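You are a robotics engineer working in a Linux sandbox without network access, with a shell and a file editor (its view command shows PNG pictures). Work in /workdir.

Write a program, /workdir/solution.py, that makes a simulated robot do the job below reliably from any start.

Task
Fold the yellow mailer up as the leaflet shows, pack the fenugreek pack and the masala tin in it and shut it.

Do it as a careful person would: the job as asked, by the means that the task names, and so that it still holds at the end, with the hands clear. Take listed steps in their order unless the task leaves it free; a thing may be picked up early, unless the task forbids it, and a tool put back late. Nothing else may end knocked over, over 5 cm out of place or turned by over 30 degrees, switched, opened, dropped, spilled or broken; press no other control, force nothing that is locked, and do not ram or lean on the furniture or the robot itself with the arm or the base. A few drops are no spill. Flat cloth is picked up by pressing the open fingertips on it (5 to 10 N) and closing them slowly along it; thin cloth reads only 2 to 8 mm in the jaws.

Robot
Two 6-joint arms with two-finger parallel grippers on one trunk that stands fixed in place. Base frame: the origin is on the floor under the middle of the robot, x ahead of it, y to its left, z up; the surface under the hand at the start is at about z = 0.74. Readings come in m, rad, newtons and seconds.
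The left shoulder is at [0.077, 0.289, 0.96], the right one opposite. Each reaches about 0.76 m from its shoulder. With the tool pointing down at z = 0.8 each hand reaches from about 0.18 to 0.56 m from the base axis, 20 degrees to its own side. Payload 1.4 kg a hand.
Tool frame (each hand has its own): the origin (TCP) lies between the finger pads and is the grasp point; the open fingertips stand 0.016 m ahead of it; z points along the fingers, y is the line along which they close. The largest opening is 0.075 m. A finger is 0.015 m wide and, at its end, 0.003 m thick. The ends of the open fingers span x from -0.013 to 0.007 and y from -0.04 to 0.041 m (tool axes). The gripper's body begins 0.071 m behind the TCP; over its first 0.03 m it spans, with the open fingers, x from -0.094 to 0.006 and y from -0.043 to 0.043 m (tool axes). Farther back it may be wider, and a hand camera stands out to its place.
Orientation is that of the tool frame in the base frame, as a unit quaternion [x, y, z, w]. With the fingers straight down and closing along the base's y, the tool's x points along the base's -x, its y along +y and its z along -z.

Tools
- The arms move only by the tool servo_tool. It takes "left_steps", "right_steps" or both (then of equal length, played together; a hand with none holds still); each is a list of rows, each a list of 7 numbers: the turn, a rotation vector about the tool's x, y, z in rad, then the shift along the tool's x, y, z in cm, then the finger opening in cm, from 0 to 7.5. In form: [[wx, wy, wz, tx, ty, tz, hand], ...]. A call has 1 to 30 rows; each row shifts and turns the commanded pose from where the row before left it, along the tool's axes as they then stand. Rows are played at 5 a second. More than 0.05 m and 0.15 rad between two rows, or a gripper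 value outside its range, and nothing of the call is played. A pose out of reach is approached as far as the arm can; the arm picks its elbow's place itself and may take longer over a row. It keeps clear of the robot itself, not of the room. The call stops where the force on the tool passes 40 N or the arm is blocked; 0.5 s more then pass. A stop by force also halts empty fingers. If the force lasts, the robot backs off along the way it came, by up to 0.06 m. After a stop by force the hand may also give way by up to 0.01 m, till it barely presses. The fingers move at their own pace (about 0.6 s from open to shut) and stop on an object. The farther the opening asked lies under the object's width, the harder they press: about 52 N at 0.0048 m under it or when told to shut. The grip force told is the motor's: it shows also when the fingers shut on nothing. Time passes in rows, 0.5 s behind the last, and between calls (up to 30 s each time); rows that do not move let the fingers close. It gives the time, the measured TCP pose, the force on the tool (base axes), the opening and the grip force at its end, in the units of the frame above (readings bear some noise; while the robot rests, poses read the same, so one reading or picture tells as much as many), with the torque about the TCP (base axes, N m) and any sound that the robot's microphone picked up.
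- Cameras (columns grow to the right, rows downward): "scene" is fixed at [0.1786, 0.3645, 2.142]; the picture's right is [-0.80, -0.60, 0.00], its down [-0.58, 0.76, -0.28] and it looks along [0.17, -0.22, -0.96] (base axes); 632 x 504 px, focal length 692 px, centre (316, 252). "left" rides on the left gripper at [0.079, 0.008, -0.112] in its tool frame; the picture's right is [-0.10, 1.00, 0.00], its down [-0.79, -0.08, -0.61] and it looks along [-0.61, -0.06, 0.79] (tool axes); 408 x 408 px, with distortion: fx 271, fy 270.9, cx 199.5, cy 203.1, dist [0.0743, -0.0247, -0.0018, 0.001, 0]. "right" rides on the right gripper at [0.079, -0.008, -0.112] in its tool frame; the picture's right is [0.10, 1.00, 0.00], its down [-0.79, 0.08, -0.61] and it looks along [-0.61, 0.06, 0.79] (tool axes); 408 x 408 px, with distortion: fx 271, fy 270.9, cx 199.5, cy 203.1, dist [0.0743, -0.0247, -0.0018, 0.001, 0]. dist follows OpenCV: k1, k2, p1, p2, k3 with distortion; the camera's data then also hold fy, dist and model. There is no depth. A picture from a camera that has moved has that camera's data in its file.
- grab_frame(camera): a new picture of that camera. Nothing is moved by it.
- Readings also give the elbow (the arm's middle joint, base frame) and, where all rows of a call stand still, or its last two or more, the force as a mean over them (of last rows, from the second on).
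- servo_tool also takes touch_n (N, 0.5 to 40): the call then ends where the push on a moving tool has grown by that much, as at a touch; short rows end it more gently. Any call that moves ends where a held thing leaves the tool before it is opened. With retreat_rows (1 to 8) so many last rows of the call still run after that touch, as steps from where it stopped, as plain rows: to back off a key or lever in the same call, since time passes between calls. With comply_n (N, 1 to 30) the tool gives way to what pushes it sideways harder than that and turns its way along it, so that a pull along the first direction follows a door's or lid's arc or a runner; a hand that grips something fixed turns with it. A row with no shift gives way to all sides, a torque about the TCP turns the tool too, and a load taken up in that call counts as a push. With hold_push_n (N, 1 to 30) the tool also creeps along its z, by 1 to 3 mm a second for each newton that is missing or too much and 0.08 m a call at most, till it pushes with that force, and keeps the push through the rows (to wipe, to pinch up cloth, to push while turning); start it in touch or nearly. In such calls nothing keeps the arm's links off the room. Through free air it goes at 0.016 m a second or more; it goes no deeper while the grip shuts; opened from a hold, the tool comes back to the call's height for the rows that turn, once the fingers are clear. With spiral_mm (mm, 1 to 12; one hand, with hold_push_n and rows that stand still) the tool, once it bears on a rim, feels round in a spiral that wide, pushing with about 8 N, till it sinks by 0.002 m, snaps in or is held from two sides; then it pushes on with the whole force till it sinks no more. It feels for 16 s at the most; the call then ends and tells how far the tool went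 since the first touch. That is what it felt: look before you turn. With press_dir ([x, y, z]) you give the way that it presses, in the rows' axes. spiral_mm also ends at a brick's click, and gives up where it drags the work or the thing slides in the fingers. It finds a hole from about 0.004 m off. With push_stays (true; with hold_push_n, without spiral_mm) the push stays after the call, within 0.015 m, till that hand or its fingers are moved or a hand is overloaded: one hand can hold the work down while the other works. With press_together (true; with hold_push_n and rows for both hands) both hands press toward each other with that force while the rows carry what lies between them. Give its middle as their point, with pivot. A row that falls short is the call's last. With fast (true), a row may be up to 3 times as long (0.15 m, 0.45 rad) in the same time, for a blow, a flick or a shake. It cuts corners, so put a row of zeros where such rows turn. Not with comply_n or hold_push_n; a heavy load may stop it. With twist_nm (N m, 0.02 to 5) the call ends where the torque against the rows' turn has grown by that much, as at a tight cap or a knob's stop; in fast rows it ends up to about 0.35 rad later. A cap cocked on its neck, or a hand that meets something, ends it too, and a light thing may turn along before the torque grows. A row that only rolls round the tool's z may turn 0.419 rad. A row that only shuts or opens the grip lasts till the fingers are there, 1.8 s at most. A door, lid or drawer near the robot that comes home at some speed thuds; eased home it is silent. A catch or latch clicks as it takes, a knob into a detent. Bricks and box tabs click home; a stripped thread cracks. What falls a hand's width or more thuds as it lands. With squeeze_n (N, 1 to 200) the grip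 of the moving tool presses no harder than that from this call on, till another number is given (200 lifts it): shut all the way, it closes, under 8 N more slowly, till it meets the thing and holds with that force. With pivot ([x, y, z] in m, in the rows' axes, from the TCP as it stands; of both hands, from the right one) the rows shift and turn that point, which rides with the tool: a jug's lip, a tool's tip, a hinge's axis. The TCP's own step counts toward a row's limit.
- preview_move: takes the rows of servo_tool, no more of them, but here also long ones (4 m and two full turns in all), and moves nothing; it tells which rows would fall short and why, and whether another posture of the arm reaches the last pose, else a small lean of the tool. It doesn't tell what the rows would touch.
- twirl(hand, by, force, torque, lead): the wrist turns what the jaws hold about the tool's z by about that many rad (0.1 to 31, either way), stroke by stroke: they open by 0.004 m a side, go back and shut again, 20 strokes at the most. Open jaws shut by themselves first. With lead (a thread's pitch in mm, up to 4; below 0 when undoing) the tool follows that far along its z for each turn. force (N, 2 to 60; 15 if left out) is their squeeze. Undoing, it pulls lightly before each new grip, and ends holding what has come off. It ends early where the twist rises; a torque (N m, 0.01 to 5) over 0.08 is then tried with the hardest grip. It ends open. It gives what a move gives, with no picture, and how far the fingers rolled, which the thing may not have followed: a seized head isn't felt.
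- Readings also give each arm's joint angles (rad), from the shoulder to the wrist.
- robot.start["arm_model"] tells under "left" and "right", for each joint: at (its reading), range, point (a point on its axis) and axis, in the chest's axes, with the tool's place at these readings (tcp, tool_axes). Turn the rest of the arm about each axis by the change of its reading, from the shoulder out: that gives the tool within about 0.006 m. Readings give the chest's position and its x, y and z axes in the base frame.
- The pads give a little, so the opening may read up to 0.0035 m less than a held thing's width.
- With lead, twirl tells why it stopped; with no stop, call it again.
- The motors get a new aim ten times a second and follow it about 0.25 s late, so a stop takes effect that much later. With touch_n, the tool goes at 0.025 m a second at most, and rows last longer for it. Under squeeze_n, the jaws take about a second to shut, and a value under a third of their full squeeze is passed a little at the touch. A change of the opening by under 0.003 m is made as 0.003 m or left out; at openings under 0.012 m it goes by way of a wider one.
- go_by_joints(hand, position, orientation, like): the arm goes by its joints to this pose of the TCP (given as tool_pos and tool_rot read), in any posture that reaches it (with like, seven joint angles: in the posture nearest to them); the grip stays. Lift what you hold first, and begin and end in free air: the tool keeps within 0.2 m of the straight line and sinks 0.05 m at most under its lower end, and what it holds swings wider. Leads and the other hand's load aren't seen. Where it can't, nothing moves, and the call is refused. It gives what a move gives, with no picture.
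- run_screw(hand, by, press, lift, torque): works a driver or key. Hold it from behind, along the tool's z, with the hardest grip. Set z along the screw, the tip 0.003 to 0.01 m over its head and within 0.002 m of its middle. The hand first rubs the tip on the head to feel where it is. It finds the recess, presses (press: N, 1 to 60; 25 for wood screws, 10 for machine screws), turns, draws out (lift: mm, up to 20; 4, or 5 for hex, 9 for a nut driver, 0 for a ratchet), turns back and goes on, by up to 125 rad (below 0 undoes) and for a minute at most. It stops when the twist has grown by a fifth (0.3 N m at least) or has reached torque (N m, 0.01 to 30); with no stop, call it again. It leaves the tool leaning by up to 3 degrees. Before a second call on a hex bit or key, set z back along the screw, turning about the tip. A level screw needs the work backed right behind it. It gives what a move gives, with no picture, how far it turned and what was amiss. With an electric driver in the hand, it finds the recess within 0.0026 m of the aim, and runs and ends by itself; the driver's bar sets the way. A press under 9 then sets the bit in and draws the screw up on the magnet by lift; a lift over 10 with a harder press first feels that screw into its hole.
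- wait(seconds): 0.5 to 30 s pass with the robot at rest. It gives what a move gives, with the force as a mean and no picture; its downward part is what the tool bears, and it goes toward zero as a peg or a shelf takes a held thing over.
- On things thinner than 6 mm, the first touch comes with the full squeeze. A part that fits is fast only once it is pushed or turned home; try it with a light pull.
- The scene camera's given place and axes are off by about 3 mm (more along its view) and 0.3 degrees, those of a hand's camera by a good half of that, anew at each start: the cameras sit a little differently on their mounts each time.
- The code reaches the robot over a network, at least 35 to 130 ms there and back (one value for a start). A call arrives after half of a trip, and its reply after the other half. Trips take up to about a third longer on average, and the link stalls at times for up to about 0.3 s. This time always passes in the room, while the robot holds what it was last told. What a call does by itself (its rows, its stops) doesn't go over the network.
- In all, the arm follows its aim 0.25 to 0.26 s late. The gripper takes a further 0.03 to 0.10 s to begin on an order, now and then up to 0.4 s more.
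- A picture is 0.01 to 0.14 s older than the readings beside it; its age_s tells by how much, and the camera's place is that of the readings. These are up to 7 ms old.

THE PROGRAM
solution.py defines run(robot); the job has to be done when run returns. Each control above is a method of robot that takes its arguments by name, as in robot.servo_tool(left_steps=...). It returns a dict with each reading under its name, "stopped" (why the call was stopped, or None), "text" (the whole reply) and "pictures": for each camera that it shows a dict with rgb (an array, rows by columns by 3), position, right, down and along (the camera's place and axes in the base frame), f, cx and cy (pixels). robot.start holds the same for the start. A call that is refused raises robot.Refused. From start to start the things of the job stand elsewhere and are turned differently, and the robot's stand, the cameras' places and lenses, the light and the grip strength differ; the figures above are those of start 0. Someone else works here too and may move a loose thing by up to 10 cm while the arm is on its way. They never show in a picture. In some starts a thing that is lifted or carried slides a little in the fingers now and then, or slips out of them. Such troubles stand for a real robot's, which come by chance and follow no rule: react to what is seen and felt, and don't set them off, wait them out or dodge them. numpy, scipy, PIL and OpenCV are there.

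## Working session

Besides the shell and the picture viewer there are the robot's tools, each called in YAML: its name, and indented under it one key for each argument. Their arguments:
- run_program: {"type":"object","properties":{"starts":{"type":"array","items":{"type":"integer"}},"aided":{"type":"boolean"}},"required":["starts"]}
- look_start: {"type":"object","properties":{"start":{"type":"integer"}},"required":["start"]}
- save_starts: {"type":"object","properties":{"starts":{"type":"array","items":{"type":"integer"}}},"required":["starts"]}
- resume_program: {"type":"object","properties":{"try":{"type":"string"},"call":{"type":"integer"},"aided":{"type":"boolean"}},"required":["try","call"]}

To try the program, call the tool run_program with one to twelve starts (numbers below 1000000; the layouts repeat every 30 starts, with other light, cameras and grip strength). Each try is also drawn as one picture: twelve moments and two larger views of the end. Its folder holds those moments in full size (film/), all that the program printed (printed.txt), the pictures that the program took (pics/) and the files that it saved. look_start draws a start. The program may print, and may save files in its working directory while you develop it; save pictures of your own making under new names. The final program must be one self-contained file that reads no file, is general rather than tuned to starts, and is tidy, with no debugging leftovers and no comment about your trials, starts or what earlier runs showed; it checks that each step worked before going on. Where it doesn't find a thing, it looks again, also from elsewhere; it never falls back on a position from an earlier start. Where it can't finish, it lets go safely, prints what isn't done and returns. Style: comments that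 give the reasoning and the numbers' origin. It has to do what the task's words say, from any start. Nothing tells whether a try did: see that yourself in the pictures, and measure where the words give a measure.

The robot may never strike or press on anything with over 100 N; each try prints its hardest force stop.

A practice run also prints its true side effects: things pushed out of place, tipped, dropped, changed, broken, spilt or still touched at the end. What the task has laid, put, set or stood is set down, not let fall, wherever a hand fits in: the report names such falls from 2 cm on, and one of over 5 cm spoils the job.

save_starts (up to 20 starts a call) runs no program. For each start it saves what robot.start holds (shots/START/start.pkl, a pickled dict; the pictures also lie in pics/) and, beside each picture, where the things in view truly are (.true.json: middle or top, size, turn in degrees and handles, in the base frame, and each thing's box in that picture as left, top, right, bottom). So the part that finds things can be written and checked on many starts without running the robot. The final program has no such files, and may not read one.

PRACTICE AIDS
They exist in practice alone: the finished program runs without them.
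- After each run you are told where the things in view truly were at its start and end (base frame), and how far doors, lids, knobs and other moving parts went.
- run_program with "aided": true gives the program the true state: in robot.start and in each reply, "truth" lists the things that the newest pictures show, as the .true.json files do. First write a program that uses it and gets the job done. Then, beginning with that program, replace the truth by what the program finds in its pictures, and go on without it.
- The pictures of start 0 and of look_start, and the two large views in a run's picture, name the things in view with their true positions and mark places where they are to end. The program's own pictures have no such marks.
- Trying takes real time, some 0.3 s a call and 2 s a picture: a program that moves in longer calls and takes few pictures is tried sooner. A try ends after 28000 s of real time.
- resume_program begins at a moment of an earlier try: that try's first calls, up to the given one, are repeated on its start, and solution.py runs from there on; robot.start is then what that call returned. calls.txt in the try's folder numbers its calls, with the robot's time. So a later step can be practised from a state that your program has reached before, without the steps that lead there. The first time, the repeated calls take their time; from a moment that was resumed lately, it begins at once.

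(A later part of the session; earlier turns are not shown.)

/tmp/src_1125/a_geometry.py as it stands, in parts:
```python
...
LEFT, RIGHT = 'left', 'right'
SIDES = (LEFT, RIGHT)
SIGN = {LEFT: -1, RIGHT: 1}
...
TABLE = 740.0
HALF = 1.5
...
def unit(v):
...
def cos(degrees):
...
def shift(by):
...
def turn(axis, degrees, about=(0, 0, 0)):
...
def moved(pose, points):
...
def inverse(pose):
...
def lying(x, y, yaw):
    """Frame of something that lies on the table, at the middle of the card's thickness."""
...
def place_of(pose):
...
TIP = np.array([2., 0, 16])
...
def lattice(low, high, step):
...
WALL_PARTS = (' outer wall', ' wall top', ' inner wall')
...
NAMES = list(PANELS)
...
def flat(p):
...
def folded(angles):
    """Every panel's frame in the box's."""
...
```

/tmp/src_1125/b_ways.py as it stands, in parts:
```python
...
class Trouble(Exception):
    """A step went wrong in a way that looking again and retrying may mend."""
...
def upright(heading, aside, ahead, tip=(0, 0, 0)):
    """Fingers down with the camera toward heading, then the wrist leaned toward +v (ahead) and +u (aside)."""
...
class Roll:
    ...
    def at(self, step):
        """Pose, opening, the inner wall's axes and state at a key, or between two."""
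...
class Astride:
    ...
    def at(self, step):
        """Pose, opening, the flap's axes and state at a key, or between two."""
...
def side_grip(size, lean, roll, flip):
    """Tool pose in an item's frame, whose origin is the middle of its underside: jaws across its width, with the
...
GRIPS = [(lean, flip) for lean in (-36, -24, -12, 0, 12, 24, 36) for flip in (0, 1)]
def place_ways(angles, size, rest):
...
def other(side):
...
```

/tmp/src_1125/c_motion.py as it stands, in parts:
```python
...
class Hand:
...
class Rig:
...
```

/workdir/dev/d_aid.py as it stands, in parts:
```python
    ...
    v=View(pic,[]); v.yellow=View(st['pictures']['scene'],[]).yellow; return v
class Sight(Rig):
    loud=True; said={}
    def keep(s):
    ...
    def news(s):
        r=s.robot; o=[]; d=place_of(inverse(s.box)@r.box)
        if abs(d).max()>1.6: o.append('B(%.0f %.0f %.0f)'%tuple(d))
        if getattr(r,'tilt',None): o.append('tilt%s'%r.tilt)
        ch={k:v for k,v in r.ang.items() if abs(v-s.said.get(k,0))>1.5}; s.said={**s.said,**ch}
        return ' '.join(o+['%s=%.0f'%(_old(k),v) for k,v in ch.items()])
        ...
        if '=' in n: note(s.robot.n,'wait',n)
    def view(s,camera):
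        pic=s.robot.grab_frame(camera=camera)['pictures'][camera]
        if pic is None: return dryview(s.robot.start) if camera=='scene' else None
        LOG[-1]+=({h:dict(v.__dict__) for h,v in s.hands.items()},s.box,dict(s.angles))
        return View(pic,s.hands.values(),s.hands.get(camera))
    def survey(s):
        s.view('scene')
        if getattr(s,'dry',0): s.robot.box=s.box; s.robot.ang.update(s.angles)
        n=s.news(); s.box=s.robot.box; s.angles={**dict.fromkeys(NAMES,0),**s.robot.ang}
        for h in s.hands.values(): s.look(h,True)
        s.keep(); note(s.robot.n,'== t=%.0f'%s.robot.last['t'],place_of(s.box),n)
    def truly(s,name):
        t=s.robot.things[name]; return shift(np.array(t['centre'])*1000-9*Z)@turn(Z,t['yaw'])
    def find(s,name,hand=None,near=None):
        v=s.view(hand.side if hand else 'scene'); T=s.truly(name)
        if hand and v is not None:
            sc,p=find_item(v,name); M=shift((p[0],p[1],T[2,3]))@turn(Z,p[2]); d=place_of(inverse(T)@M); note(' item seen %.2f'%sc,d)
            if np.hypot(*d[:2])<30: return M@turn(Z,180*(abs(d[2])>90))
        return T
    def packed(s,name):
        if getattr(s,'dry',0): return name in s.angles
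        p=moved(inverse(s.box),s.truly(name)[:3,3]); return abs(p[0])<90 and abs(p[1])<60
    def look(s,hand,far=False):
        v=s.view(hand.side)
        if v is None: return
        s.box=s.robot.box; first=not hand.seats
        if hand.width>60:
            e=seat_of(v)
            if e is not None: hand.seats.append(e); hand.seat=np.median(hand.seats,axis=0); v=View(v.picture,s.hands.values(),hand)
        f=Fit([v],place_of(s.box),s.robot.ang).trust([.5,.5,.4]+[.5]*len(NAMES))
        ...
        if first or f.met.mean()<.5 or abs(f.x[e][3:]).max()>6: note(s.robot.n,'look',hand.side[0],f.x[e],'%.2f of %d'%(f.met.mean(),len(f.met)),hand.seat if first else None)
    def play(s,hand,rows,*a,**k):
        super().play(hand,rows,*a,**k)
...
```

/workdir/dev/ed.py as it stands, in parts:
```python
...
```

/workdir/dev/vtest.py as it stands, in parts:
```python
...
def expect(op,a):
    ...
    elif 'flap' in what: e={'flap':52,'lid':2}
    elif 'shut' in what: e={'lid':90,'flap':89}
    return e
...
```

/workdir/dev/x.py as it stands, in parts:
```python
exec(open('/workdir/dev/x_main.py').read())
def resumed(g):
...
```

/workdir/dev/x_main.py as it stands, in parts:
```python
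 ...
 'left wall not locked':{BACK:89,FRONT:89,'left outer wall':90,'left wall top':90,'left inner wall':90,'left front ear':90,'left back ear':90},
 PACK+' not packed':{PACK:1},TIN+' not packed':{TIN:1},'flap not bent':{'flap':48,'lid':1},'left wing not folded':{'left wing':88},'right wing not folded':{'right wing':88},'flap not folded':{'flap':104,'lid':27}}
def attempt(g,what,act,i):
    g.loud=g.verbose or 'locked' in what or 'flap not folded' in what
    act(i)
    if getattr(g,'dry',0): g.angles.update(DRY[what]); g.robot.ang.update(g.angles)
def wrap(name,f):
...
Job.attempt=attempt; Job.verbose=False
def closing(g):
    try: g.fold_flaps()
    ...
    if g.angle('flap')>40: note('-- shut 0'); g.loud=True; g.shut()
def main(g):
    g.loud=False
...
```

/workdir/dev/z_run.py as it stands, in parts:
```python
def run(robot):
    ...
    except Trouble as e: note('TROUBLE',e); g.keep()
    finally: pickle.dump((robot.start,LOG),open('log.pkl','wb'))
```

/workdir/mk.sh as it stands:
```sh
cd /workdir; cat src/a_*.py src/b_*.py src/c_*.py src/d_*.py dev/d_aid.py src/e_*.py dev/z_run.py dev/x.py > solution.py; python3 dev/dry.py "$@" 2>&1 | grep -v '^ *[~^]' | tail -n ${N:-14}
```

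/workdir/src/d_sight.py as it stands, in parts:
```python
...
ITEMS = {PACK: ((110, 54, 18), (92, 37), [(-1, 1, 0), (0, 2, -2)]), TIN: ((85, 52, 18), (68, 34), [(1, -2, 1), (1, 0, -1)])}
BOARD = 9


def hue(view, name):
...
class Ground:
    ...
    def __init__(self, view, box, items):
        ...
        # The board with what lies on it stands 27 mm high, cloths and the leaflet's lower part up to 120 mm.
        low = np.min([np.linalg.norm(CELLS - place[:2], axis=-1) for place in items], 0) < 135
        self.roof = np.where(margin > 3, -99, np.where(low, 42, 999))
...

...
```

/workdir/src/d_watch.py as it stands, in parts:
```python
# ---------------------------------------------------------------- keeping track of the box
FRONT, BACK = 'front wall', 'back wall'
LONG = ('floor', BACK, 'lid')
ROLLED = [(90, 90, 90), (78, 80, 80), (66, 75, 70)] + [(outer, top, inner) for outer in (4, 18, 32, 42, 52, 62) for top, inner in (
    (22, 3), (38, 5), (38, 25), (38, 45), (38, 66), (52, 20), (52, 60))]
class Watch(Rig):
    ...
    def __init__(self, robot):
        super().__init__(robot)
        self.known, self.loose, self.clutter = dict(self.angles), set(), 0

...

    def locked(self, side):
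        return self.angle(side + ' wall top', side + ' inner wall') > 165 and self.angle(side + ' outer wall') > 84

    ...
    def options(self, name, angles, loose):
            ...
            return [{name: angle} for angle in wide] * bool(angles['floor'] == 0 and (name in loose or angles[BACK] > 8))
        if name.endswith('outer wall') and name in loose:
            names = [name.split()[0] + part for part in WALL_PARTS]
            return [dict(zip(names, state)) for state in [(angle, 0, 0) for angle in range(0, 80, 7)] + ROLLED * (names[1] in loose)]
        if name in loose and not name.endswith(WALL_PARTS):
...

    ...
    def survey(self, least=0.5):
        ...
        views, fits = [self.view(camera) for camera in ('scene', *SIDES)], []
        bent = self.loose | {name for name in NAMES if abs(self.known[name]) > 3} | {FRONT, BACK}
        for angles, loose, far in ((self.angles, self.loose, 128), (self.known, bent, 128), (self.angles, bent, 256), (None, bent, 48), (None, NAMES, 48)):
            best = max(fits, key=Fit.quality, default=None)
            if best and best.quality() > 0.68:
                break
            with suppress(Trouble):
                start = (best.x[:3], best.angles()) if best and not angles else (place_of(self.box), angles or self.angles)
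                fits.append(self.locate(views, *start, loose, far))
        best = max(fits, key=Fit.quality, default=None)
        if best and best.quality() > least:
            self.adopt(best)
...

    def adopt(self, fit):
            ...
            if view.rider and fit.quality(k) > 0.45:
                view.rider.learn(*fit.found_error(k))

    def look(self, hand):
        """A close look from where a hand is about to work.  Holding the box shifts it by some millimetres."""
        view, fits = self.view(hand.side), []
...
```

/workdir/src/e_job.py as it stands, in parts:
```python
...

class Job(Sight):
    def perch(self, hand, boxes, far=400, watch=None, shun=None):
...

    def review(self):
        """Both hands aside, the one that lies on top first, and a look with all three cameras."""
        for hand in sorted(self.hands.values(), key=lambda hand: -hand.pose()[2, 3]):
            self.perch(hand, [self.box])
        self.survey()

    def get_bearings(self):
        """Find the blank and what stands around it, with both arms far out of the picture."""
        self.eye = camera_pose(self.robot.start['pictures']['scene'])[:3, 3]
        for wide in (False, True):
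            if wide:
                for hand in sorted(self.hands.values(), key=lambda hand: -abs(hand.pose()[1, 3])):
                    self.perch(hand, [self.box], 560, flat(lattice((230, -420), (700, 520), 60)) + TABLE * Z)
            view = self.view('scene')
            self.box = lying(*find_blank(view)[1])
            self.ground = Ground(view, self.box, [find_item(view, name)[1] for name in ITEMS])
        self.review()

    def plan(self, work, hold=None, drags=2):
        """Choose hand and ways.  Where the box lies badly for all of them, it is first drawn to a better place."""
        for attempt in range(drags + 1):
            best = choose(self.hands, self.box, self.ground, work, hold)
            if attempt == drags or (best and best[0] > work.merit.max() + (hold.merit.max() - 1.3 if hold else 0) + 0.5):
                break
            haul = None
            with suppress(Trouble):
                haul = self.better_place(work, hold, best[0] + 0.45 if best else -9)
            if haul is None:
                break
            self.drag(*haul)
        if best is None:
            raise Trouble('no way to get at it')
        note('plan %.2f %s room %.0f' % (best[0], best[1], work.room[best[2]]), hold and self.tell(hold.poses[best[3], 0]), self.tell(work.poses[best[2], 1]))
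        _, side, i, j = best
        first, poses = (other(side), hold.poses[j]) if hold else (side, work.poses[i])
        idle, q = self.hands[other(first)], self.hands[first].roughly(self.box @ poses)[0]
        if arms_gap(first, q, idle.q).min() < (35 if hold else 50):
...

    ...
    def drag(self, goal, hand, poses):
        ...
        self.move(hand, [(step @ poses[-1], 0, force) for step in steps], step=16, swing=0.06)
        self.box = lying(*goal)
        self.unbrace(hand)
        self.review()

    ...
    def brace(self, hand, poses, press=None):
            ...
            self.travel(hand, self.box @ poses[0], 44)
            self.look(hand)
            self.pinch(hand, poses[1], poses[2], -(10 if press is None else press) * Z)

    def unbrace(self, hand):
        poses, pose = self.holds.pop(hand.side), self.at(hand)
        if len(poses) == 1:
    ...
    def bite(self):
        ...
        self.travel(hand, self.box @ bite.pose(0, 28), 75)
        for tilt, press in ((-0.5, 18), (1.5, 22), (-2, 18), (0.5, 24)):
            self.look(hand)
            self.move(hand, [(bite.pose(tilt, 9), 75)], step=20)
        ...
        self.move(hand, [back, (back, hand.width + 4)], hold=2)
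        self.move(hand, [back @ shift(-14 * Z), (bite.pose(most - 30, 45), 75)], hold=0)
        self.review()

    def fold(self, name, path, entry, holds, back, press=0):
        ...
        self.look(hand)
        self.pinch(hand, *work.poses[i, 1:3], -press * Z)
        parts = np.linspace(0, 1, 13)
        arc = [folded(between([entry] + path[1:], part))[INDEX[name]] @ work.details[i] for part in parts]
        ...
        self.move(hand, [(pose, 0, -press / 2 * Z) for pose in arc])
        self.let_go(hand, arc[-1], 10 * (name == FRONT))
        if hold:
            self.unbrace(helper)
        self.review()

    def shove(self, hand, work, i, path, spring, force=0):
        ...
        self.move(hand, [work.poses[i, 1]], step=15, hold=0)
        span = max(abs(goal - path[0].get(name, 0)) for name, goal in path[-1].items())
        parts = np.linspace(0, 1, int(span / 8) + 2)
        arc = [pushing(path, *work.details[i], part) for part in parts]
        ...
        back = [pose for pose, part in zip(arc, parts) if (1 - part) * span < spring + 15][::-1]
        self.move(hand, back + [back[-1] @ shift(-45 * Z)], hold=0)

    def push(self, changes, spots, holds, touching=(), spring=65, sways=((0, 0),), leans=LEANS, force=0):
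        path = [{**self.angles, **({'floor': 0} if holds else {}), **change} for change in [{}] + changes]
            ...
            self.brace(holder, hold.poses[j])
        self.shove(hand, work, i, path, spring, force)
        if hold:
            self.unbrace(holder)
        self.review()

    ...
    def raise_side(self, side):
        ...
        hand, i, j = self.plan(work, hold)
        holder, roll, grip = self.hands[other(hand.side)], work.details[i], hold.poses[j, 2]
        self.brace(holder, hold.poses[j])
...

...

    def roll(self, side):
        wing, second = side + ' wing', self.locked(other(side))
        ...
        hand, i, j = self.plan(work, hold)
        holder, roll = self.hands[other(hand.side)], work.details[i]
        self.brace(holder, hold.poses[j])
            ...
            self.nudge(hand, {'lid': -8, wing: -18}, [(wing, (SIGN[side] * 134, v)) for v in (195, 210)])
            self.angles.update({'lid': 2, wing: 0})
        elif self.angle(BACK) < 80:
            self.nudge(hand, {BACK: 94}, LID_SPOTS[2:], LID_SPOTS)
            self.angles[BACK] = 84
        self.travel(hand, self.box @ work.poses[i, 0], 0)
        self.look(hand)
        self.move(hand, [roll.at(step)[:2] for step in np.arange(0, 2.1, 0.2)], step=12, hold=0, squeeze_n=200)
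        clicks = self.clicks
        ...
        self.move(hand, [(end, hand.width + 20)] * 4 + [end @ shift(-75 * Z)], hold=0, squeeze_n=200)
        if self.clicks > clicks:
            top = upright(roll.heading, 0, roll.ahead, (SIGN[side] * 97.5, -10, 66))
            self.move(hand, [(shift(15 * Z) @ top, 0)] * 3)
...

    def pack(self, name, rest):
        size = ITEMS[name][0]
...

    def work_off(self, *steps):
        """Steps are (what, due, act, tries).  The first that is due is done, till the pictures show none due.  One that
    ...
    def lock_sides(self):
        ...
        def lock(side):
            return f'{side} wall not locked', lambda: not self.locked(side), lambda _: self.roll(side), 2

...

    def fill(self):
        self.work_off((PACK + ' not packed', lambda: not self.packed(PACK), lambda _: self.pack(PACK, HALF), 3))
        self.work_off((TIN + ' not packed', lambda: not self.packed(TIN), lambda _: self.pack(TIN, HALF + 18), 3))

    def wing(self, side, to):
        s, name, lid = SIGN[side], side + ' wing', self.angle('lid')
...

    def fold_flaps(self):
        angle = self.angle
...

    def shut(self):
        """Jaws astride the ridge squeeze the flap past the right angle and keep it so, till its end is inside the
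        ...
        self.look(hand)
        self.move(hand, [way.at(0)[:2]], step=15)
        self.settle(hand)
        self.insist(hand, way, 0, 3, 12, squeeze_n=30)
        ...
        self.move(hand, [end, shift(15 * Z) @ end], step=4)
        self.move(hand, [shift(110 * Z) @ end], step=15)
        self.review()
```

View /workdir/v/a.png

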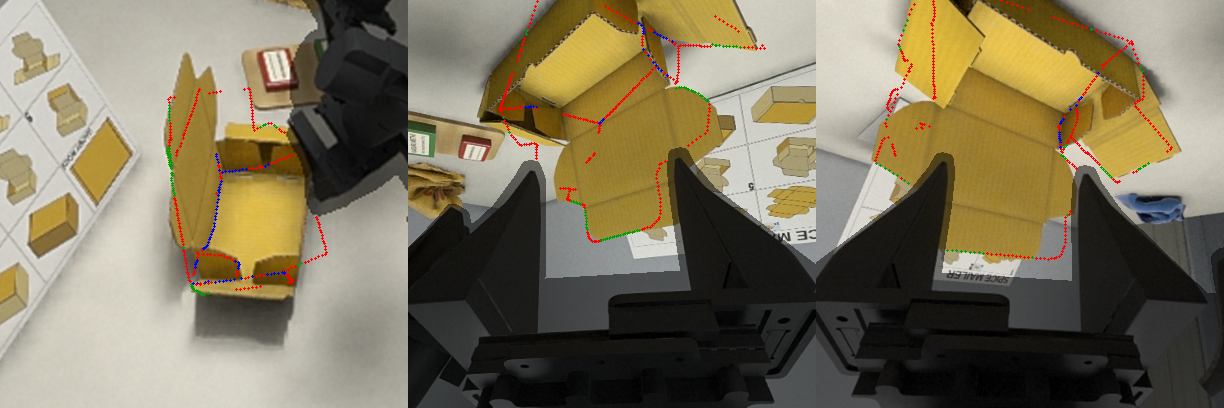

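```bash
cd /workdir; cat > /tmp/e1.py <<'EOF'
exec(open('dev/ed.py').read())
between(W,"        bent = self.loose | {name","        best = max(fits, key=Fit.quality, default=None)\n        if best and best.quality() > least",'''        bent = self.loose | {name for name in NAMES if abs(self.known[name]) > 3} | {FRONT, BACK}
        for angles, loose, far in ((self.angles, self.loose, 128), (self.known, self.loose, 32), (self.angles, self.loose, 16), (self.known, bent, 128),
                                   (None, bent, 32), (self.angles, bent, 256), (None, NAMES, 32)):
            best = max(fits, key=Fit.quality, default=None)
            if best and best.quality() > 0.68:
                break
            with suppress(Trouble):
                start = (best.x[:3], best.angles()) if best and not angles else (place_of(self.box), angles or self.angles)
                fits.append(self.locate(views, *start, loose, far))
''')
sub(W,"if name.endswith('outer wall') and name in loose:","if name.endswith('outer wall') and (name in loose or 8 < now < 80):")
sub(W,"for state in [(angle, 0, 0) for angle in range(0, 80, 7)] + ROLLED * (names[1] in loose)]","for state in raised + ROLLED * (names[1] in loose)]")
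sub(W,"            return [dict(zip(names, state))","            raised = [(angle, *(angles[part] * (part not in loose) for part in names[1:])) for angle in range(0, 80, 7)]\n            return [dict(zip(names, state))")
EOF
python3 /tmp/e1.py; export OMP_NUM_THREADS=1; time python3 dev/vtest.py 83:2 83:1 83:12 83:14 83:17 83:3 83:4 83:6 83:7 83:9 90:1 90:10 90:14 90:19 76:10 76:13 76:21 76:5 76:8 2>&1 | cut -c1-200; python3 -c "
import pickle,numpy as np
R=pickle.load(open('/tmp/vtest.pkl','rb')); q=np.array([r['q'] for r in R]); print(np.percentile(q,[0,1,2,5,10,50,90]), np.percentile([r['t'] for r in R],[50,90,99,100]))"
```

```text
83 2 410 trouble right wall not locked 0 [ 0. -1.  1.] RBE 77/89 RWT 43/35 [95 89 85] [1. 0.]
83 2 421 drag [ 0. -2. -0.] RWT 43/35 RIW 64/71 [92 89 89] [1. 0.]
83 2 457 left wall not locked 0 [ 1. -2.  1.] RWT 43/35 [89 81 89] [0. 0.]
83 2 505 right wall not locked 1 [-0. -1.  0.] LWT 50/43 RWT 43/35 RIW 64/71 [91 83 87] [1. 0.]
83 2 516 drag [-0. -3.  1.] LWT 50/43 RWT 41/35 [86 82 87] [0. 0.]
83 2 553 left wall not locked 1 [-1. -3.  0.] LWT 59/70 LIW 70/108 RWT 43/35 RIW 63/71 [84 80 85] [1. 0.]
83 1 365 trouble right wall not locked 0 [-1.  2. -0.] RWT 37/43 RIW 63/53 [92 81 92] [0. 0.]
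83 1 403 trouble left wall not locked 0 [1. 1. 0.] RWT 26/34 RIW 51/40 [93 87 82] [1. 0.]
83 1 439 right wall not locked 1 [-1. -0.  0.] RIW 67/59 [91 80 85] [2. 0.]
83 1 450 drag [-0.  1.  0.] LIW 78/70 [93 81 83] [2. 0.]
83 14 43 lid not lifted 0 [1. 1. 0.] RLW -1/12 [85 72 73] [0. 0.]
83 12 385 right wall not locked 0 [ 0. -0.  0.] RWT 39/31 [95 71 83] [0. 0.]
83 12 422 right wall not locked 1 [-0. -0.  0.] RWT 39/27 RIW 46/56 [90 78 86] [0. 0.]
83 12 433 drag [ 0. -0. -0.] RWT 40/27 RIW 44/56 [95 75 86] [0. 0.]
83 12 469 left wall not locked 0 [1. 0. 0.] LWT 48/40 LIW 63/70 [96 71 84] [0. 0.]
83 12 480 drag [1. 0. 0.] LWT 50/40 LIW 61/70 [96 77 83] [0. 0.]
83 12 511 trouble left wall not locked 1 [ 0. -0.  1.] LWT 50/39 LIW 62/70 [96 74 83] [0. 0.]
83 17 374 right wall not lifted 0 [-0. -1. -0.] ROW 9/2 RWT 1/24 [97 88 90] [0. 0.]
83 4 55 lid not lifted 0 [-1. -0.  0.] LLW 2/10 [87 77 73] [0. 0.]
83 3 295 right wall not locked 0 [-0. -1.  0.] RWT 53/39 RIW 58/70 [90 94 86] [0. 0.]
83 4 404 right wall not locked 0 [-1. -0.  0.] RWT 51/39 RIW 61/70 [92 73 81] [1. 0.]
83 4 429 trouble right wall not locked 1 [ 0. -0.  1.] RWT 48/39 RIW 63/70 [91 61 87] [1. 0.]
83 6 89 front wall not lifted 0 [-0.  0. -0.] B 37/27 [82 82 76] [0. 0.]
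83 4 441 drag [-1. -1.  1.] RIW 63/69 [91 62 84] [1. 0.]
83 7 42 lid not lifted 0 [ 0. -1. -0.] B 26/17 [75 76 78] [3. 0.]
83 6 320 right wall not lifted 0 [-0.  0. -1.] RWT -1/10 [95 87 89] [0. 0.]
83 6 340 left wall not lifted 0 [-2. -0.  0.] RWT -0/10 [95 86 87] [0. 0.]
83 6 352 drag [-1.  0. -0.] RWT 2/10 [94 90 92] [0. 0.]
83 6 388 right wall not locked 0 [ 0. -0.  0.] ROW 50/56 RWT 56/43 RIW 57/67 [89 87 86] [0. 0.]
83 6 406 trouble right wall not locked 1 [-0. -0.  0.] RWT 52/42 RIW 60/67 [90 88 86] [0. 0.]
83 6 417 drag [ 0. -0.  0.] RWT 55/42 RIW 56/67 [93 88 82] [0. 0.]
83 7 360 right wall not locked 0 [-0.  1. -0.] RWT 55/42 RIW 59/70 [88 83 80] [0. 0.]
83 7 396 right wall not locked 1 [-1. -0. -1.] RWT 49/41 RIW 61/68 [91 80 82] [0. 0.]
83 6 464 left wall not locked 1 [ 0.  1. -0.] RWT 51/42 RIW 61/67 [81 84 81] [1. 0.]
83 9 60 front wall not lifted 0 [-1.  1.  0.] B 43/26 [73 77 76] [0. 0.]
83 7 485 trouble left wall not locked 1 [ 0. -0.  0.] LWT 47/40 [88 75 82] [0. 0.]
76 13 94 lid not lifted 0 [ 0. -0.  0.] RLW -0/18 [96 75 90] [0. 0.]
76 10 245 back wall not up 0 [ 0.  1. -0.] RLW 1/12 [91 77 86] [0. 0.]
76 10 431 right wall not locked 0 [-1. -1. -0.] RWT 42/35 RIW 48/54 [83 75 76] [0. 0.]
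377 surveys 0.6 s bad 39 pose sd [0.6 0.9 0.3]
B 0.7±2.3 FW -0.5±1.4 BW 0.2±0.9 L -0.3±1.4 TF -1.7±1.6 LFE 0.5±1.0 LBE 0.0±1.7 LOW -0.9±1.0 LWT 1.8±4.0 LIW -0.4±3.2 LLW 0.1±1.6 RFE 1.2±1.2 RBE 0.0±1.9 ROW -0.3±1.4 RWT 3.1±4.0 RIW -2.5±4.7 RLW -2.8
[0.65566409 0.68675521 0.69702681 0.73345162 0.75530131 0.85463071
 0.92069324] [0.49243848 0.78122392 2.50672398 5.22508546]
real	2m0.989s
user	3m57.540s
sys	0m1.214s
```

```bash
cd /workdir; grep -h "item seen" runs/08*/out.txt runs/090*/out.txt | head -20; cat util.py | head -20; cat > /tmp/t9.py <<'EOF'
exec(open('/workdir/dev/lab.py').read())
from util import load
for s in range(30):
    st,tr=load(s); v=View(st['pictures']['scene'],[Hand(h,st) for h in SIDES]); o=[]
    sb,pb=find_blank(v)
    for n in ITEMS:
        sc,p=find_item(v,n); t=tr.get(n); size,label,_=ITEMS[n]
        im=from_above(v,hue(v,n)*v.seen,27); 
        c=np.array(t['centre'][:2])*1000 if t else p[:2]
        im[np.linalg.norm(CELLS-c,axis=-1)<75]=-1; f,pf=best_match(im,[rectangle(*size[:2])],[rectangle(*label)],range(-90,90,6))
        o+=['%.2f d%.0f false %.2f'%(sc,np.linalg.norm(p[:2]-c),f)]
    print(s,'%.2f'%sb,*o,sep=' | ')
EOF
python3 /tmp/t9.py
```

```text
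 item seen 0.49 [-5.9 -2.3  4. ]
 item seen 0.53 [-8.3 -5.7 -2. ]
 item seen 0.45 [  -1.2    2.5 -175. ]
 item seen 0.51 [ -6.6   5.4 179. ]
 item seen 0.33 [  17.    8. -180.]
 item seen 0.43 [   9.   -2. -180.]
import json,pickle,cv2,numpy as np
def load(s):
    st=pickle.load(open(f'/workdir/shots/{s}/start.pkl','rb'))
    tr={}
    for c in ['left','right','scene']:
        for t in json.load(open(f'/workdir/shots/{s}/pics/000_{c}.true.json'))['things']: tr[t['name']]=t
    return st,tr
def project(cam,P):
    P=np.asarray(P,float); d=P-np.array(cam['position'])
    x=d@np.array(cam['right']); y=d@np.array(cam['down']); z=d@np.array(cam['along'])
    x=x/z;y=y/z
    if cam.get('dist') is not None:
        k1,k2,p1,p2,k3=cam['dist']; r2=x*x+y*y
        g=1+k1*r2+k2*r2*r2+k3*r2**3
        x,y=x*g+2*p1*x*y+p2*(r2+2*x*x), y*g+p1*(r2+2*y*y)+2*p2*x*y
    return np.stack([cam['f']*x+cam['cx'],cam.get('fy',cam['f'])*y+cam['cy']],-1)
def boxframe(tr):
    a=np.array(tr['yellow mailer left inner wall']['pivot'])-np.array(tr['yellow mailer right inner wall']['pivot']) if 'yellow mailer left inner wall' in tr and 'yellow mailer right inner wall' in tr else None
    yaw=np.radians(tr['yellow mailer']['yaw']) if a is None else np.arctan2(-a[1],-a[0])
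    c=np.array(tr['yellow mailer']['centre'])
0 | 0.62 | 0.62 d6 false 0.12 | 0.65 d6 false 0.11
1 | 0.73 | 0.66 d5 false 0.16 | 0.73 d7 false 0.16
2 | 0.76 | 0.16 d98 false 0.13 | 0.14 d684 false 0.14
3 | 0.76 | 0.39 d3 false 0.16 | 0.63 d4 false 0.15
4 | 0.87 | 0.58 d11 false 0.14 | 0.64 d11 false 0.14
5 | 0.77 | 0.44 d2 false 0.13 | 0.42 d1 false 0.14
6 | 0.90 | 0.57 d8 false 0.13 | 0.57 d11 false 0.12
7 | 0.71 | 0.13 d396 false 0.13 | 0.37 d7 false 0.15
8 | 0.63 | 0.62 d4 false 0.12 | 0.65 d2 false 0.11
9 | 0.75 | 0.24 d3 false 0.16 | 0.70 d3 false 0.15
10 | 0.87 | 0.45 d8 false 0.12 | 0.53 d8 false 0.14
11 | 0.54 | 0.59 d5 false 0.12 | 0.64 d9 false 0.12
12 | 0.90 | 0.50 d8 false 0.14 | 0.50 d7 false 0.14
13 | 0.62 | 0.55 d4 false 0.13 | 0.64 d6 false 0.14
14 | 0.87 | 0.58 d4 false 0.13 | 0.66 d5 false 0.15
15 | 0.68 | 0.57 d3 false 0.18 | 0.68 d3 false 0.16
16 | 0.55 | 0.60 d5 false 0.11 | 0.59 d7 false 0.12
17 | 0.89 | 0.54 d5 false 0.14 | 0.54 d11 false 0.14
18 | 0.57 | 0.12 d551 false 0.13 | 0.16 d521 false 0.16
19 | 0.62 | 0.57 d7 false 0.13 | 0.47 d9 false 0.13
20 | 0.76 | 0.39 d8 false 0.13 | 0.63 d7 false 0.12
21 | 0.75 | 0.64 d9 false 0.11 | 0.76 d9 false 0.12
22 | 0.63 | 0.63 d8 false 0.14 | 0.54 d9 false 0.13
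23 | 0.61 | 0.64 d6 false 0.12 | 0.66 d7 false 0.11
24 | 0.58 | 0.18 d210 false 0.18 | 0.16 d207 false 0.16
25 | 0.88 | 0.63 d6 false 0.13 | 0.30 d4 false 0.13
26 | 0.70 | 0.13 d554 false 0.13 | 0.14 d614 false 0.14
27 | 0.80 | 0.16 d52 false 0.14 | 0.33 d4 false 0.14
28 | 0.93 | 0.57 d6 false 0.10 | 0.54 d2 false 0.12
29 | 0.74 | 0.14 d73 false 0.12 | 0.13 d149 false 0.13
```

```bash
cd /workdir; cat > /tmp/e1.py <<'EOF'
exec(open('dev/ed.py').read())
sub(E,"FRONT, BACK = 'front wall', 'back wall'\nWINGS = ('left wing', 'right wing')\n","")
sub(E,"class Job(Sight):",'''def sprung(angle):
    """Where a crease comes to rest that has been held at this angle for a few seconds."""
    return 0.66 * angle - 14


class Job(Sight):''')
between(E,"    def review(self):","    def plan(self",'''    def review(self):
        """Both hands aside, the one that lies on top first, and a look with all three cameras; from other distances if
        the pictures make no sense."""
        for far, least in ((400, 0.6), (520, 0.5), (330, 0.4), (450, 0.25)):
            for hand in sorted(self.hands.values(), key=lambda hand: -hand.pose()[2, 3]):
                self.perch(hand, [self.box], far)
            if self.survey(least):
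                return
        raise Trouble('the box is not to be made out')

    def stand_clear(self, far):
        """Both arms out of the scene camera's view of the whole table."""
        for hand in sorted(self.hands.values(), key=lambda hand: -abs(hand.pose()[1, 3])):
            self.perch(hand, [self.box], far, flat(lattice((230, -420), (700, 520), 60)) + TABLE * Z)

    def get_bearings(self):
        """Find the blank and what stands around it: roughly at first, then with both arms far out of the picture."""
        self.eye = camera_pose(self.robot.start['pictures']['scene'])[:3, 3]
        for far in (None, 560, 440, 660):
            if far:
                self.stand_clear(far)
            view = self.view('scene')
            score, place = find_blank(view)
            items = [spot for match, spot in (find_item(view, name) for name in ITEMS) if match > SURE]
            self.box = lying(*place)
            self.ground = Ground(view, self.box, items)
            if far and score > 0.5 and items:
                break
        if score < 0.3:
            raise Trouble('the mailer is nowhere to be seen')
        # The leaflet's drawings have the card's colour.
        blank = Fit([view], place, {})
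        self.clutter = cv2.dilate(np.uint8(view.card > 0) & (1 - cv2.dilate(blank.silhouette(0, blank.panels()), disc(8))), disc(1))
        self.review()

''')
sub(D,"for place in items], 0) < 135","for place in items], 0, initial=999) < 135")
sub(D,"BOARD = 9\n","BOARD = 9\nSURE = 0.25\n")
sub(E,"""        self.box = lying(*goal)
        self.unbrace(hand)""","""        self.box = lying(*goal)
        self.unbrace(hand)""")
sub(E,"""            self.look(hand)
            self.pinch(hand, poses[1], poses[2],""","""            self.look(hand)
            self.loose.add(FRONT)
            self.pinch(hand, poses[1], poses[2],""")
sub(E,"""        for tilt, press in ((-0.5, 18), (1.5, 22), (-2, 18), (0.5, 24)):
""","""        self.loose.add(BACK)
        for tilt, press in ((-0.5, 18), (1.5, 22), (-2, 18), (0.5, 24)):
""")
sub(E,"""(bite.pose(most - 30, 45), 75)], hold=0)
""","""(bite.pose(most - 30, 45), 75)], hold=0)
        self.expect({BACK: sprung(most)})
""")
sub(E,"""        self.pinch(hand, *work.poses[i, 1:3], -press * Z)
""","""        self.loose.add(name)
        self.pinch(hand, *work.poses[i, 1:3], -press * Z)
""")
sub(E,"""        self.let_go(hand, arc[-1], 10 * (name == FRONT))
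""","""        self.let_go(hand, arc[-1], 10 * (name == FRONT))
        self.expect({name: sprung(path[-1][name])})
        self.angles['floor'] *= self.angle(BACK) < 28
""")
sub(E,"""        span = max(abs(goal - path[0].get(name, 0)) for name, goal in path[-1].items())
""","""        name = max(NAMES, key=lambda name: abs(path[-1][name] - path[0][name]))
        span = abs(path[-1][name] - path[0][name])
        self.loose |= {name, work.details[i][0][0]}
""")
sub(E,"""        self.shove(hand, work, i, path, spring, force)
        if hold:""","""        self.shove(hand, work, i, path, spring, force)
        name, to = next(iter(changes[-1].items()))
        self.expect({name: to if name == 'floor' else max(sprung(to), self.angles[name])})
        if hold:""")
sub(E,"""        self.look(hand)
        if roll.flat:
""","""        self.look(hand)
        self.loose.update(roll.names[:2])
        grip = inverse(self.box) @ holder.placed(holder.goal)[0]
        if roll.flat:
""")
sub(E,"holder, roll, grip = self.hands[other(hand.side)], work.details[i], hold.poses[j, 2]","holder, roll = self.hands[other(hand.side)], work.details[i]")
sub(E,"""        self.move(hand, back + [back[-1] @ shift(-45 * Z)], hold=0)
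        self.unbrace(holder)""","""        self.move(hand, back + [back[-1] @ shift(-45 * Z)], hold=0)
        self.expect({roll.names[0]: sprung(92)})
        self.unbrace(holder)""")
between(E,"    def locked(self, side):","    def roll(self","")
sub(E,"self.angles.update({'lid': 2, wing: 0})","self.expect({'lid': 2, wing: 0})")
sub(E,"            self.angles[BACK] = 84\n","            self.expect({BACK: 84})\n")
sub(E,"""        self.move(hand, [roll.at(step)[:2] for step in np.arange(0, 2.1, 0.2)]""","""        self.loose.update(roll.names)
        self.move(hand, [roll.at(step)[:2] for step in np.arange(0, 2.1, 0.2)]""")
between(E,"        if self.clicks > clicks:\n            top =","        self.unbrace(holder)",'''        self.expect(dict.fromkeys(roll.names, 90))
        if self.clicks > clicks:
            top = upright(roll.heading, 0, roll.ahead, (SIGN[side] * 97.5, -10, 66))
            self.move(hand, [(shift(15 * Z) @ top, 0)] * 3)
            self.settle(hand)
            for press in (0, 8, 14, 20, 26):
                self.move(hand, [(top, 0, -press * Z)], step=8)
            self.move(hand, [top, shift(20 * Z) @ top], hold=0)
''')
between(E,"    def pack(self, name, rest):","    def work_off(",'''    def find(self, name, foot):
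        """Look for an item with every camera, and again with the arms elsewhere."""
        for far in (None, 560, 440, 660):
            if far:
                self.stand_clear(far)
            for camera in ('scene', *SIDES):
                if (item := self.spot(name, camera, foot)) is not None:
                    return item
        raise Trouble(f'the {name} is nowhere to be seen')

    def close_in(self, hand, name, item, foot, grip):
        """Bring the open hand over an item till its own camera shows it there.  Gives the pose to take it in."""
        for _ in range(4):
            pose = self.picks(hand, item, ITEMS[name][0])[grip]
            if pose is None:
                raise Trouble(f'the {name} is out of reach')
            self.travel(hand, shift(60 * Z) @ pose, 75)
            item, before = self.spot(name, hand.side, foot), item
            if item is None:
                break
            item = item @ turn(Z, 180 * (item[:3, 0] @ before[:3, 0] < 0))
            if np.linalg.norm(item[:3, 3] - before[:3, 3]) < 25 and item[:3, 0] @ before[:3, 0] > cos(20):
                return item @ inverse(before) @ pose
        raise Trouble(f'the {name} is not where it was')

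    def set_down(self, hand, pose, width):
        """Lower what the jaws hold till it rests (pose in the floor's frame), and let go."""
        self.settle(hand)
        self.move(hand, [shift(8 * Z) @ pose], step=12, hold=1, squeeze_n=GENTLE)
        self.move(hand, [pose, (pose, None, -3 * Z)], step=4, squeeze_n=GENTLE)
        hand.load = hand.load[:0]
        self.move(hand, [(pose, width + 8)] * 3 + [shift(60 * Z) @ pose], hold=0, squeeze_n=200)

    def pack(self, name, rest, attempt):
        """An item lies on the board, unless it has been dropped or pushed off it."""
        size, foot = ITEMS[name][0], (BOARD, BOARD, 0)[attempt % 3]
        work, item = place_ways(self.angles, size, rest), self.find(name, foot)
        work.barred = {side: np.array([pose is None for pose in self.picks(hand, item, size)])[work.details]
                       for side, hand in self.hands.items()}
        hand, i, _ = self.plan(work)
        lean, flip = GRIPS[work.details[i]]
        pick = self.close_in(hand, name, item, foot, work.details[i])
        pose = inverse(self.box) @ pick
        self.move(hand, [shift(25 * Z) @ pose], step=20)
        self.settle(hand)
        self.move(hand, [pose], step=10)
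        self.move(hand, [(pose, size[1] - 10)], hold=6, squeeze_n=GENTLE)
        note(' holds %.1f' % hand.width)
        if abs(hand.width - size[1]) > 6:
            self.move(hand, [(pose, 75)] * 3 + [shift(60 * Z) @ pose], hold=0, squeeze_n=200)
            raise Trouble(f'the {name} is not in the jaws')
        hand.load = moved(inverse(side_grip(size, lean, 0, flip)), lattice((-size[0] / 2, -size[1] / 2, 0), (size[0] / 2, size[1] / 2, size[2]), 20))
        try:
            self.move(hand, [shift(60 * Z) @ pose], step=15, squeeze_n=GENTLE)
            self.travel(hand, self.box @ work.poses[i, 0], size[1] - 10, 0.6, GENTLE)
            self.look(hand)
            self.move(hand, [work.poses[i, 0]], squeeze_n=GENTLE)
            self.set_down(hand, work.poses[i, 2], size[1])
        except Trouble:
            if len(hand.load) and abs(hand.width - size[1]) < 6:
                self.travel(hand, shift(60 * Z) @ pick, size[1] - 10, 0.6, GENTLE)
                self.set_down(hand, inverse(self.box) @ pick, size[1])
            raise
        finally:
            hand.load = hand.load[:0]
        self.move(hand, [shift(15 * Z) @ work.poses[i, 0]])
        self.take_stock(self.view(hand.side))
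        self.review()

''')
sub(E,"HOME = ","GENTLE = 9\nHOME = ")
between(E,"    def fill(self):","    def wing(self",'''    def fill(self):
        self.work_off((PACK + ' not packed', lambda: PACK not in self.packed, lambda attempt: self.pack(PACK, HALF, attempt), 6))
        self.work_off((TIN + ' not packed', lambda: TIN not in self.packed, lambda attempt: self.pack(TIN, HALF + 18, attempt), 6))

''')
between(E,"    def fold_flaps(self):","    def shut(self):",'''    def close(self):
        angle = self.angle

        def is_open():
            return angle(BACK, 'lid') < 172

        def wing_out(side):
            return is_open() and angle(side + ' wing') < 80

        def flap_out():
            return is_open() and (angle('flap') < 35 or angle('lid') > 9)

        def fold_in(side):
            return f'{side} wing not folded', lambda: wing_out(side), lambda attempt: self.wing(side, min(157 + 3 * attempt, 163)), 5

        for _ in range(4):
            self.work_off(fold_in(RIGHT), fold_in(LEFT))
            with suppress(Trouble):
                self.work_off(('flap not bent', flap_out, lambda _: self.bend_flap(), 2))
            with suppress(Trouble):
                return self.work_off(('lid not shut', is_open, lambda _: self.shut(), 1))
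        raise Trouble('lid not shut')

''')
sub(E,"""        self.move(hand, [way.at(0)[:2]], step=15)
""","""        self.loose |= {'lid', 'flap', 'left wing', 'right wing'}
        self.move(hand, [way.at(0)[:2]], step=15)
""")
sub(E,"""        self.move(hand, [shift(110 * Z) @ end], step=15)
""","""        self.move(hand, [shift(110 * Z) @ end], step=15)
        self.expect({'lid': level, 'flap': 89})
""")
sub(E,"lambda _: self.roll(side), 2","lambda _: self.roll(side), 4")
sub(W,"self.known, self.loose, self.clutter = dict(self.angles), set(), 0","self.known, self.loose, self.clutter, self.packed = dict(self.angles), set(), 0, set()")
sub(W,"""                view.rider.learn(*fit.found_error(k))
""","""                view.rider.learn(*fit.found_error(k))
            view.pose = fit.camera(k)
            self.take_stock(view)
""")
open(W,'a').write('''
    def spot(self, name, camera, foot):
        """Pose of an item's underside as a camera shows it, or None."""
        score, place = find_item(self.view(camera), name, foot)
        return lying(*place) @ shift((foot - HALF) * Z) if score > SURE else None

    def take_stock(self, view):
        """An item is in the box once 4 square centimetres of its colour have shown between the walls."""
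        spots = moved(self.box, flat(lattice((-86, -52), (86, 52), 4)) + 25 * Z)
        eye, panels = view.pose[:3, 3], self.box @ folded(self.angles)
        spots = spots[first_hit(panels, eye, unit(spots - eye))[1] > np.linalg.norm(spots - eye, axis=1)]
        for name in ITEMS if len(spots) and all(map(self.locked, SIDES)) else ():
            if (sample(hue(view, name) * view.seen, view.pixels(spots)[None]) > 0.3).sum() * 4 ** 2 > 400:
                self.packed.add(name)
''')
# dev wrapper
sub(F,"class Sight(Rig):","class Sight(Watch):")
between(F,"    def view(s,camera):","    def play(s,",'''    def view(s,camera):
        if getattr(s,'dry',0): return dryview(s.robot.start) if camera=='scene' else None
        v=super().view(camera); LOG[-1]+=({h:dict(x.__dict__) for h,x in s.hands.items()},s.box,dict(s.angles)); return v
    def wrong(s):
        r=s.robot
        if not r.ang: return ' '.join('%s~%.0f'%(_old(k),v) for k,v in s.angles.items() if abs(v-s.known0.get(k,0))>4)
        return ' '.join('!%s~%.0f/%.0f'%(_old(k),v,r.ang.get(k,0)) for k,v in s.angles.items() if abs(v-r.ang.get(k,0))>7 and not(k.endswith(WALL_PARTS[1:]) and s.locked(k.split()[0])))
    def survey(s,least=.5):
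        if getattr(s,'dry',0):
            s.robot.box=s.box; s.robot.ang.update(s.angles); f=True; note(s.robot.n,'==')
        else:
            s.known0=s.known; f=super().survey(least)
            if f and s.off is None and s.robot.box is not None: s.off=s.box[:3,3]-s.robot.box[:3,3]
            note(s.robot.n,'== t=%.0f'%s.robot.last['t'],place_of(s.box),'q%.0f'%(f.quality()*100) if f else 'NOFIT',s.news(),s.wrong(),*[n[0] for n in sorted(s.packed)])
        s.keep(); return f
    def truly(s,name):
        t=s.robot.things[name]; return shift(np.array(t['centre'])*1000-9*Z)@turn(Z,t['yaw'])
    def spot(s,name,camera,foot):
        if getattr(s,'dry',0): return s.truly(name)
        M=super().spot(name,camera,foot)
        if name in s.robot.things: note(' item seen',camera,M if M is None else place_of(inverse(s.truly(name))@M))
        return M
    def take_stock(s,v):
        if v is not None: super().take_stock(v)
    def look(s,hand):
        if getattr(s,'dry',0): return
        a,b=inverse(s.box)@hand.pose(),s.box; f=super().look(hand); s.keep(); d=moved(s.at(hand),TIP)-moved(a,TIP)
        if f is None or f.quality()<.6 or abs(d).max()>6: note(s.robot.n,'look',hand.side[0],d,'q%.0f of %d'%(f.quality()*100,len(f.met)) if f else 'NOFIT')
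''')
sub(F,"    loud=True; said={}","    loud=True; said={}; off=None")
sub(F,"""r=s.robot; o=[]; d=place_of(inverse(s.box)@r.box)
        if abs(d).max()>1.6:""","""r=s.robot; o=[]
        if r.box is None: return ''
        d=place_of(inverse(s.box)@shift(np.zeros(3) if s.off is None else s.off)@r.box)
        if abs(d).max()>3.5:""")
M='dev/x_main.py'
sub(M,"PACK+' not packed':{PACK:1},TIN+' not packed':{TIN:1},","PACK+' not packed':{},TIN+' not packed':{},'lid not shut':{},")
sub(M,"    if getattr(g,'dry',0): g.angles.update(DRY[what]);","    if getattr(g,'dry',0): g.packed|={what[:-11]}; g.angles.update(DRY[what]);")
sub(M,"'flap not folded' in what","'shut' in what")
between(M,"def closing(g):","def main(g):","")
sub(M,"closing(g)","g.close(); note('DONE')")
sub(XX,"closing(g)","g.close()")
sub('dev/z_run.py',"    finally:","    except Exception: note('CRASH',__import__('traceback').format_exc())\n    finally:")
EOF
python3 /tmp/e1.py; time N=70 sh mk.sh 13 | cut -c1-120
```

```text
-- back wall not lifted 0
plan 1.95 left room 40 [118 91 12 h176 l-12,-21]
plan 1.95 left room 40 [118 91 12 h176 l-12,-21]
 engaged -0.5 53.8
 levered 42 53.8
-- front wall not lifted 0
-- lift_lid 85
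plan 1.31 right room 17 [-158 -25 2 h0 l-0,5] [130 195 42 h-68 l63,10]
-- front wall not lifted 1
-- tip 42.1
plan 1.99 left room 27 [0 87 41 h0 l-0,-10]
-- front wall not lifted 2
-- raise_front 100
drag [292. 248. -92.] [320. 240. -92.]
plan 1.53 left room 10 [26 -67 109 h174 l-30,-9]
-- front wall not up 0
-- raise_front 140
drag [320. 240. -92.] [360. 240. -92.]
plan 1.42 right room 12 [61 -92 38 h10 l45,-7]
-- lid not lifted 0
-- lift_lid 136
plan 1.09 right room 18 [-158 20 2 h-59 l-29,-10] [130 178 77 h-90 l75,-0]
-- back wall not up 0
plan 0.53 right room 2 [-158 0 2 h-59 l-29,-10] [82 91 45 h-101 l54,10]
-- left front ear not in 0
drag [360. 240. -92.] [ 340.  200. -105.]
plan 1.50 left room 18 [80 -30 2 h0 l15,5] [-143 -81 20 h0 l-29,-10]
-- left back ear not in 0
plan -0.04 left room 6 [125 10 1 h0 l15,-10] [-140 91 35 h0 l-29,-10]
-- right front ear not in 0
drag [ 340.  200. -105.] [420. 240. -95.]
plan 1.60 right room 17 [-80 -30 2 h-93 l15,-10] [143 -86 15 h36 l44,-10]
-- right back ear not in 0
plan -0.70 right room 3 [-125 -20 1 h0 l-15,5] [138 103 27 h-148 l29,-10]
-- right wall not lifted 0
drag [420. 240. -95.] [420. 320. -95.]
plan 1.97 right room 16 [-46 -84 78 h-0 l-0,-9] [226 -28 5 h-94 l48,-5]
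-- left wall not lifted 0
drag [420. 320. -95.] [400. 200. -85.]
plan 1.88 left room 13 [66 -72 80 h2 l15,-9] [-226 -28 4 h-79 l-46,-15]
-- right wall not locked 0
drag [400. 200. -85.] [380. 200. -75.]
plan 0.24 right room 8 [-86 -71 78 h178 l-30,-3] [184 -28 69 h-113 l37,-31]
nudge ('flap', (68, 265)) [68 135 192 h0 l72,-10]
-- left wall not locked 0
drag [380. 200. -75.] [ 400.  200. -105.]
plan 1.15 left room 9 [74 -65 76 h3 l45,-2] [-184 -20 69 h-67 l-37,-31]
nudge ('left wing', (-134, 195)) [-134 59 134 h0 l-0,-10]
-- fenugreek pack not packed 0
drag [ 400.  200. -105.] [ 380.  160. -125.]
plan 1.17 right room 7 [0 -8 45 h8 l24,3]
 holds 54.0
-- masala tin not packed 0
plan 1.54 right room 10 [0 -8 54 h0 l24,-0]
 holds 54.0
-- right wing not folded 0
drag [ 380.  160. -125.] [ 380.  160. -135.]
plan 0.89 right room 10 [-57 -64 80 h1 l15,-3] [139 81 123 h104 l42,20]
-- left wing not folded 0
drag [ 380.  160. -135.] [ 360.  160. -105.]
plan 1.33 left room 12 [74 -64 76 h3 l45,-2] [-139 80 123 h35 l-29,-10]
-- flap not bent 0
drag [ 360.  160. -105.] [ 420.  200. -115.]
plan 0.94 right room 4 [-51 -64 80 h-1 l-15,-3] [65 60 214 h2 l60,-0]
-- lid not shut 0
drag [ 420.  200. -115.] [ 400.  320. -135.]
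plan 1.54 left room 15 [0 56 218 h0 l20,-1]
DONE
dry ok 1055 s sim, 108 s cpu
real	1m48.706s
user	1m48.109s
sys	0m0.684s
```

```bash
cd /workdir; cat src/a_*.py src/b_*.py src/c_*.py src/d_*.py dev/d_aid.py src/e_*.py dev/z_run.py dev/x.py > solution.py; python3 -m pyflakes solution.py 2>/dev/null | grep -v "imported but\|redefinition" | head; python3 - <<'EOF'
# smoke test of the real vision path on logged pictures
import runpy,os,pickle,glob,sys,numpy as np
os.makedirs('/tmp/sm',exist_ok=True); os.chdir('/tmp/sm')
G=runpy.run_path('/workdir/solution.py')
st,L=pickle.load(open('/workdir/runs/090_start13/log.pkl','rb'))
class Rb:
    start=st; Refused=Exception
    def grab_frame(s,camera): return [l[3] for l in s.L if l[1]==camera][0]
rb=Rb(); g=G['Job'](G['Spy'](rb)); g.ground=None
idx=[i for i in range(len(L)-2) if [l[1] for l in L[i:i+3]]==['scene','left','right']]
for i in idx[-7:]:
    rb.L=L[i:i+3]
    for h in g.hands.values():
        h.__dict__.update({k:v for k,v in L[i][6][h.side].items()}); h.read(L[i][2])
    g.box=L[i+2][5]; g.angles.update({k:v for k,v in L[i+2][4].items() if k in g.angles}); g.known=dict(g.angles); g.packed=set()
    g.survey(); print(L[i][0],g.packed,[g.spot(n,'scene',9) is not None for n in G['ITEMS']])
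# looks
out=[]
for i,l in enumerate(L):
    if l[1]!='scene' and not any(j<=i<=j+2 for j in idx) and len(l)>6:
        rb.L=[l]+[x for x in L[i:] if x[1]=='scene'][:1]
        for h in g.hands.values(): h.__dict__.update({k:v for k,v in l[6][h.side].items()}); h.read(l[2])
        g.box=l[7]; g.angles={k:l[8].get(k,0) for k in G['NAMES']}
        try: f=G['Watch'].look(g,g.hands[l[1]]); out.append('%d:%s'%(l[0],'%.0f/%d'%(f.quality()*100,len(f.met)) if f else None))
        except G['Trouble'] as e: out.append('%d:moved'%l[0])
print(*out)
EOF
```

```text
530 {'fenugreek pack', 'masala tin'} [False, True]
546 {'fenugreek pack', 'masala tin'} [False, True]
558 {'fenugreek pack', 'masala tin'} [False, True]
574 {'fenugreek pack', 'masala tin'} [False, True]
592 {'fenugreek pack', 'masala tin'} [False, True]
604 {'fenugreek pack', 'masala tin'} [False, True]
634 set() [False, False]
12:81/102 31:69/105 50:61/31 63:75/148 84:83/159 98:74/174 108:71/161 126:72/100 141:68/139 155:80/156 170:63/109 185:86/132 201:82/169 213:85/86 227:87/117 239:86/177 254:82/115 270:79/120 285:86/98 298:77/133 309:83/99 313:84/184 333:81/123 346:77/83 350:76/255 367:72/258 371:87/101 377:65/195 405:59/132 415:78/157 419:78/212 425:75/214 460:71/93 470:None 479:None 495:None 503:None 518:86/119 522:57/84 534:80/116 538:82/142 551:48/105 562:60/129 566:80/185 578:68/149 582:50/47 597:52/99 608:76/161
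```

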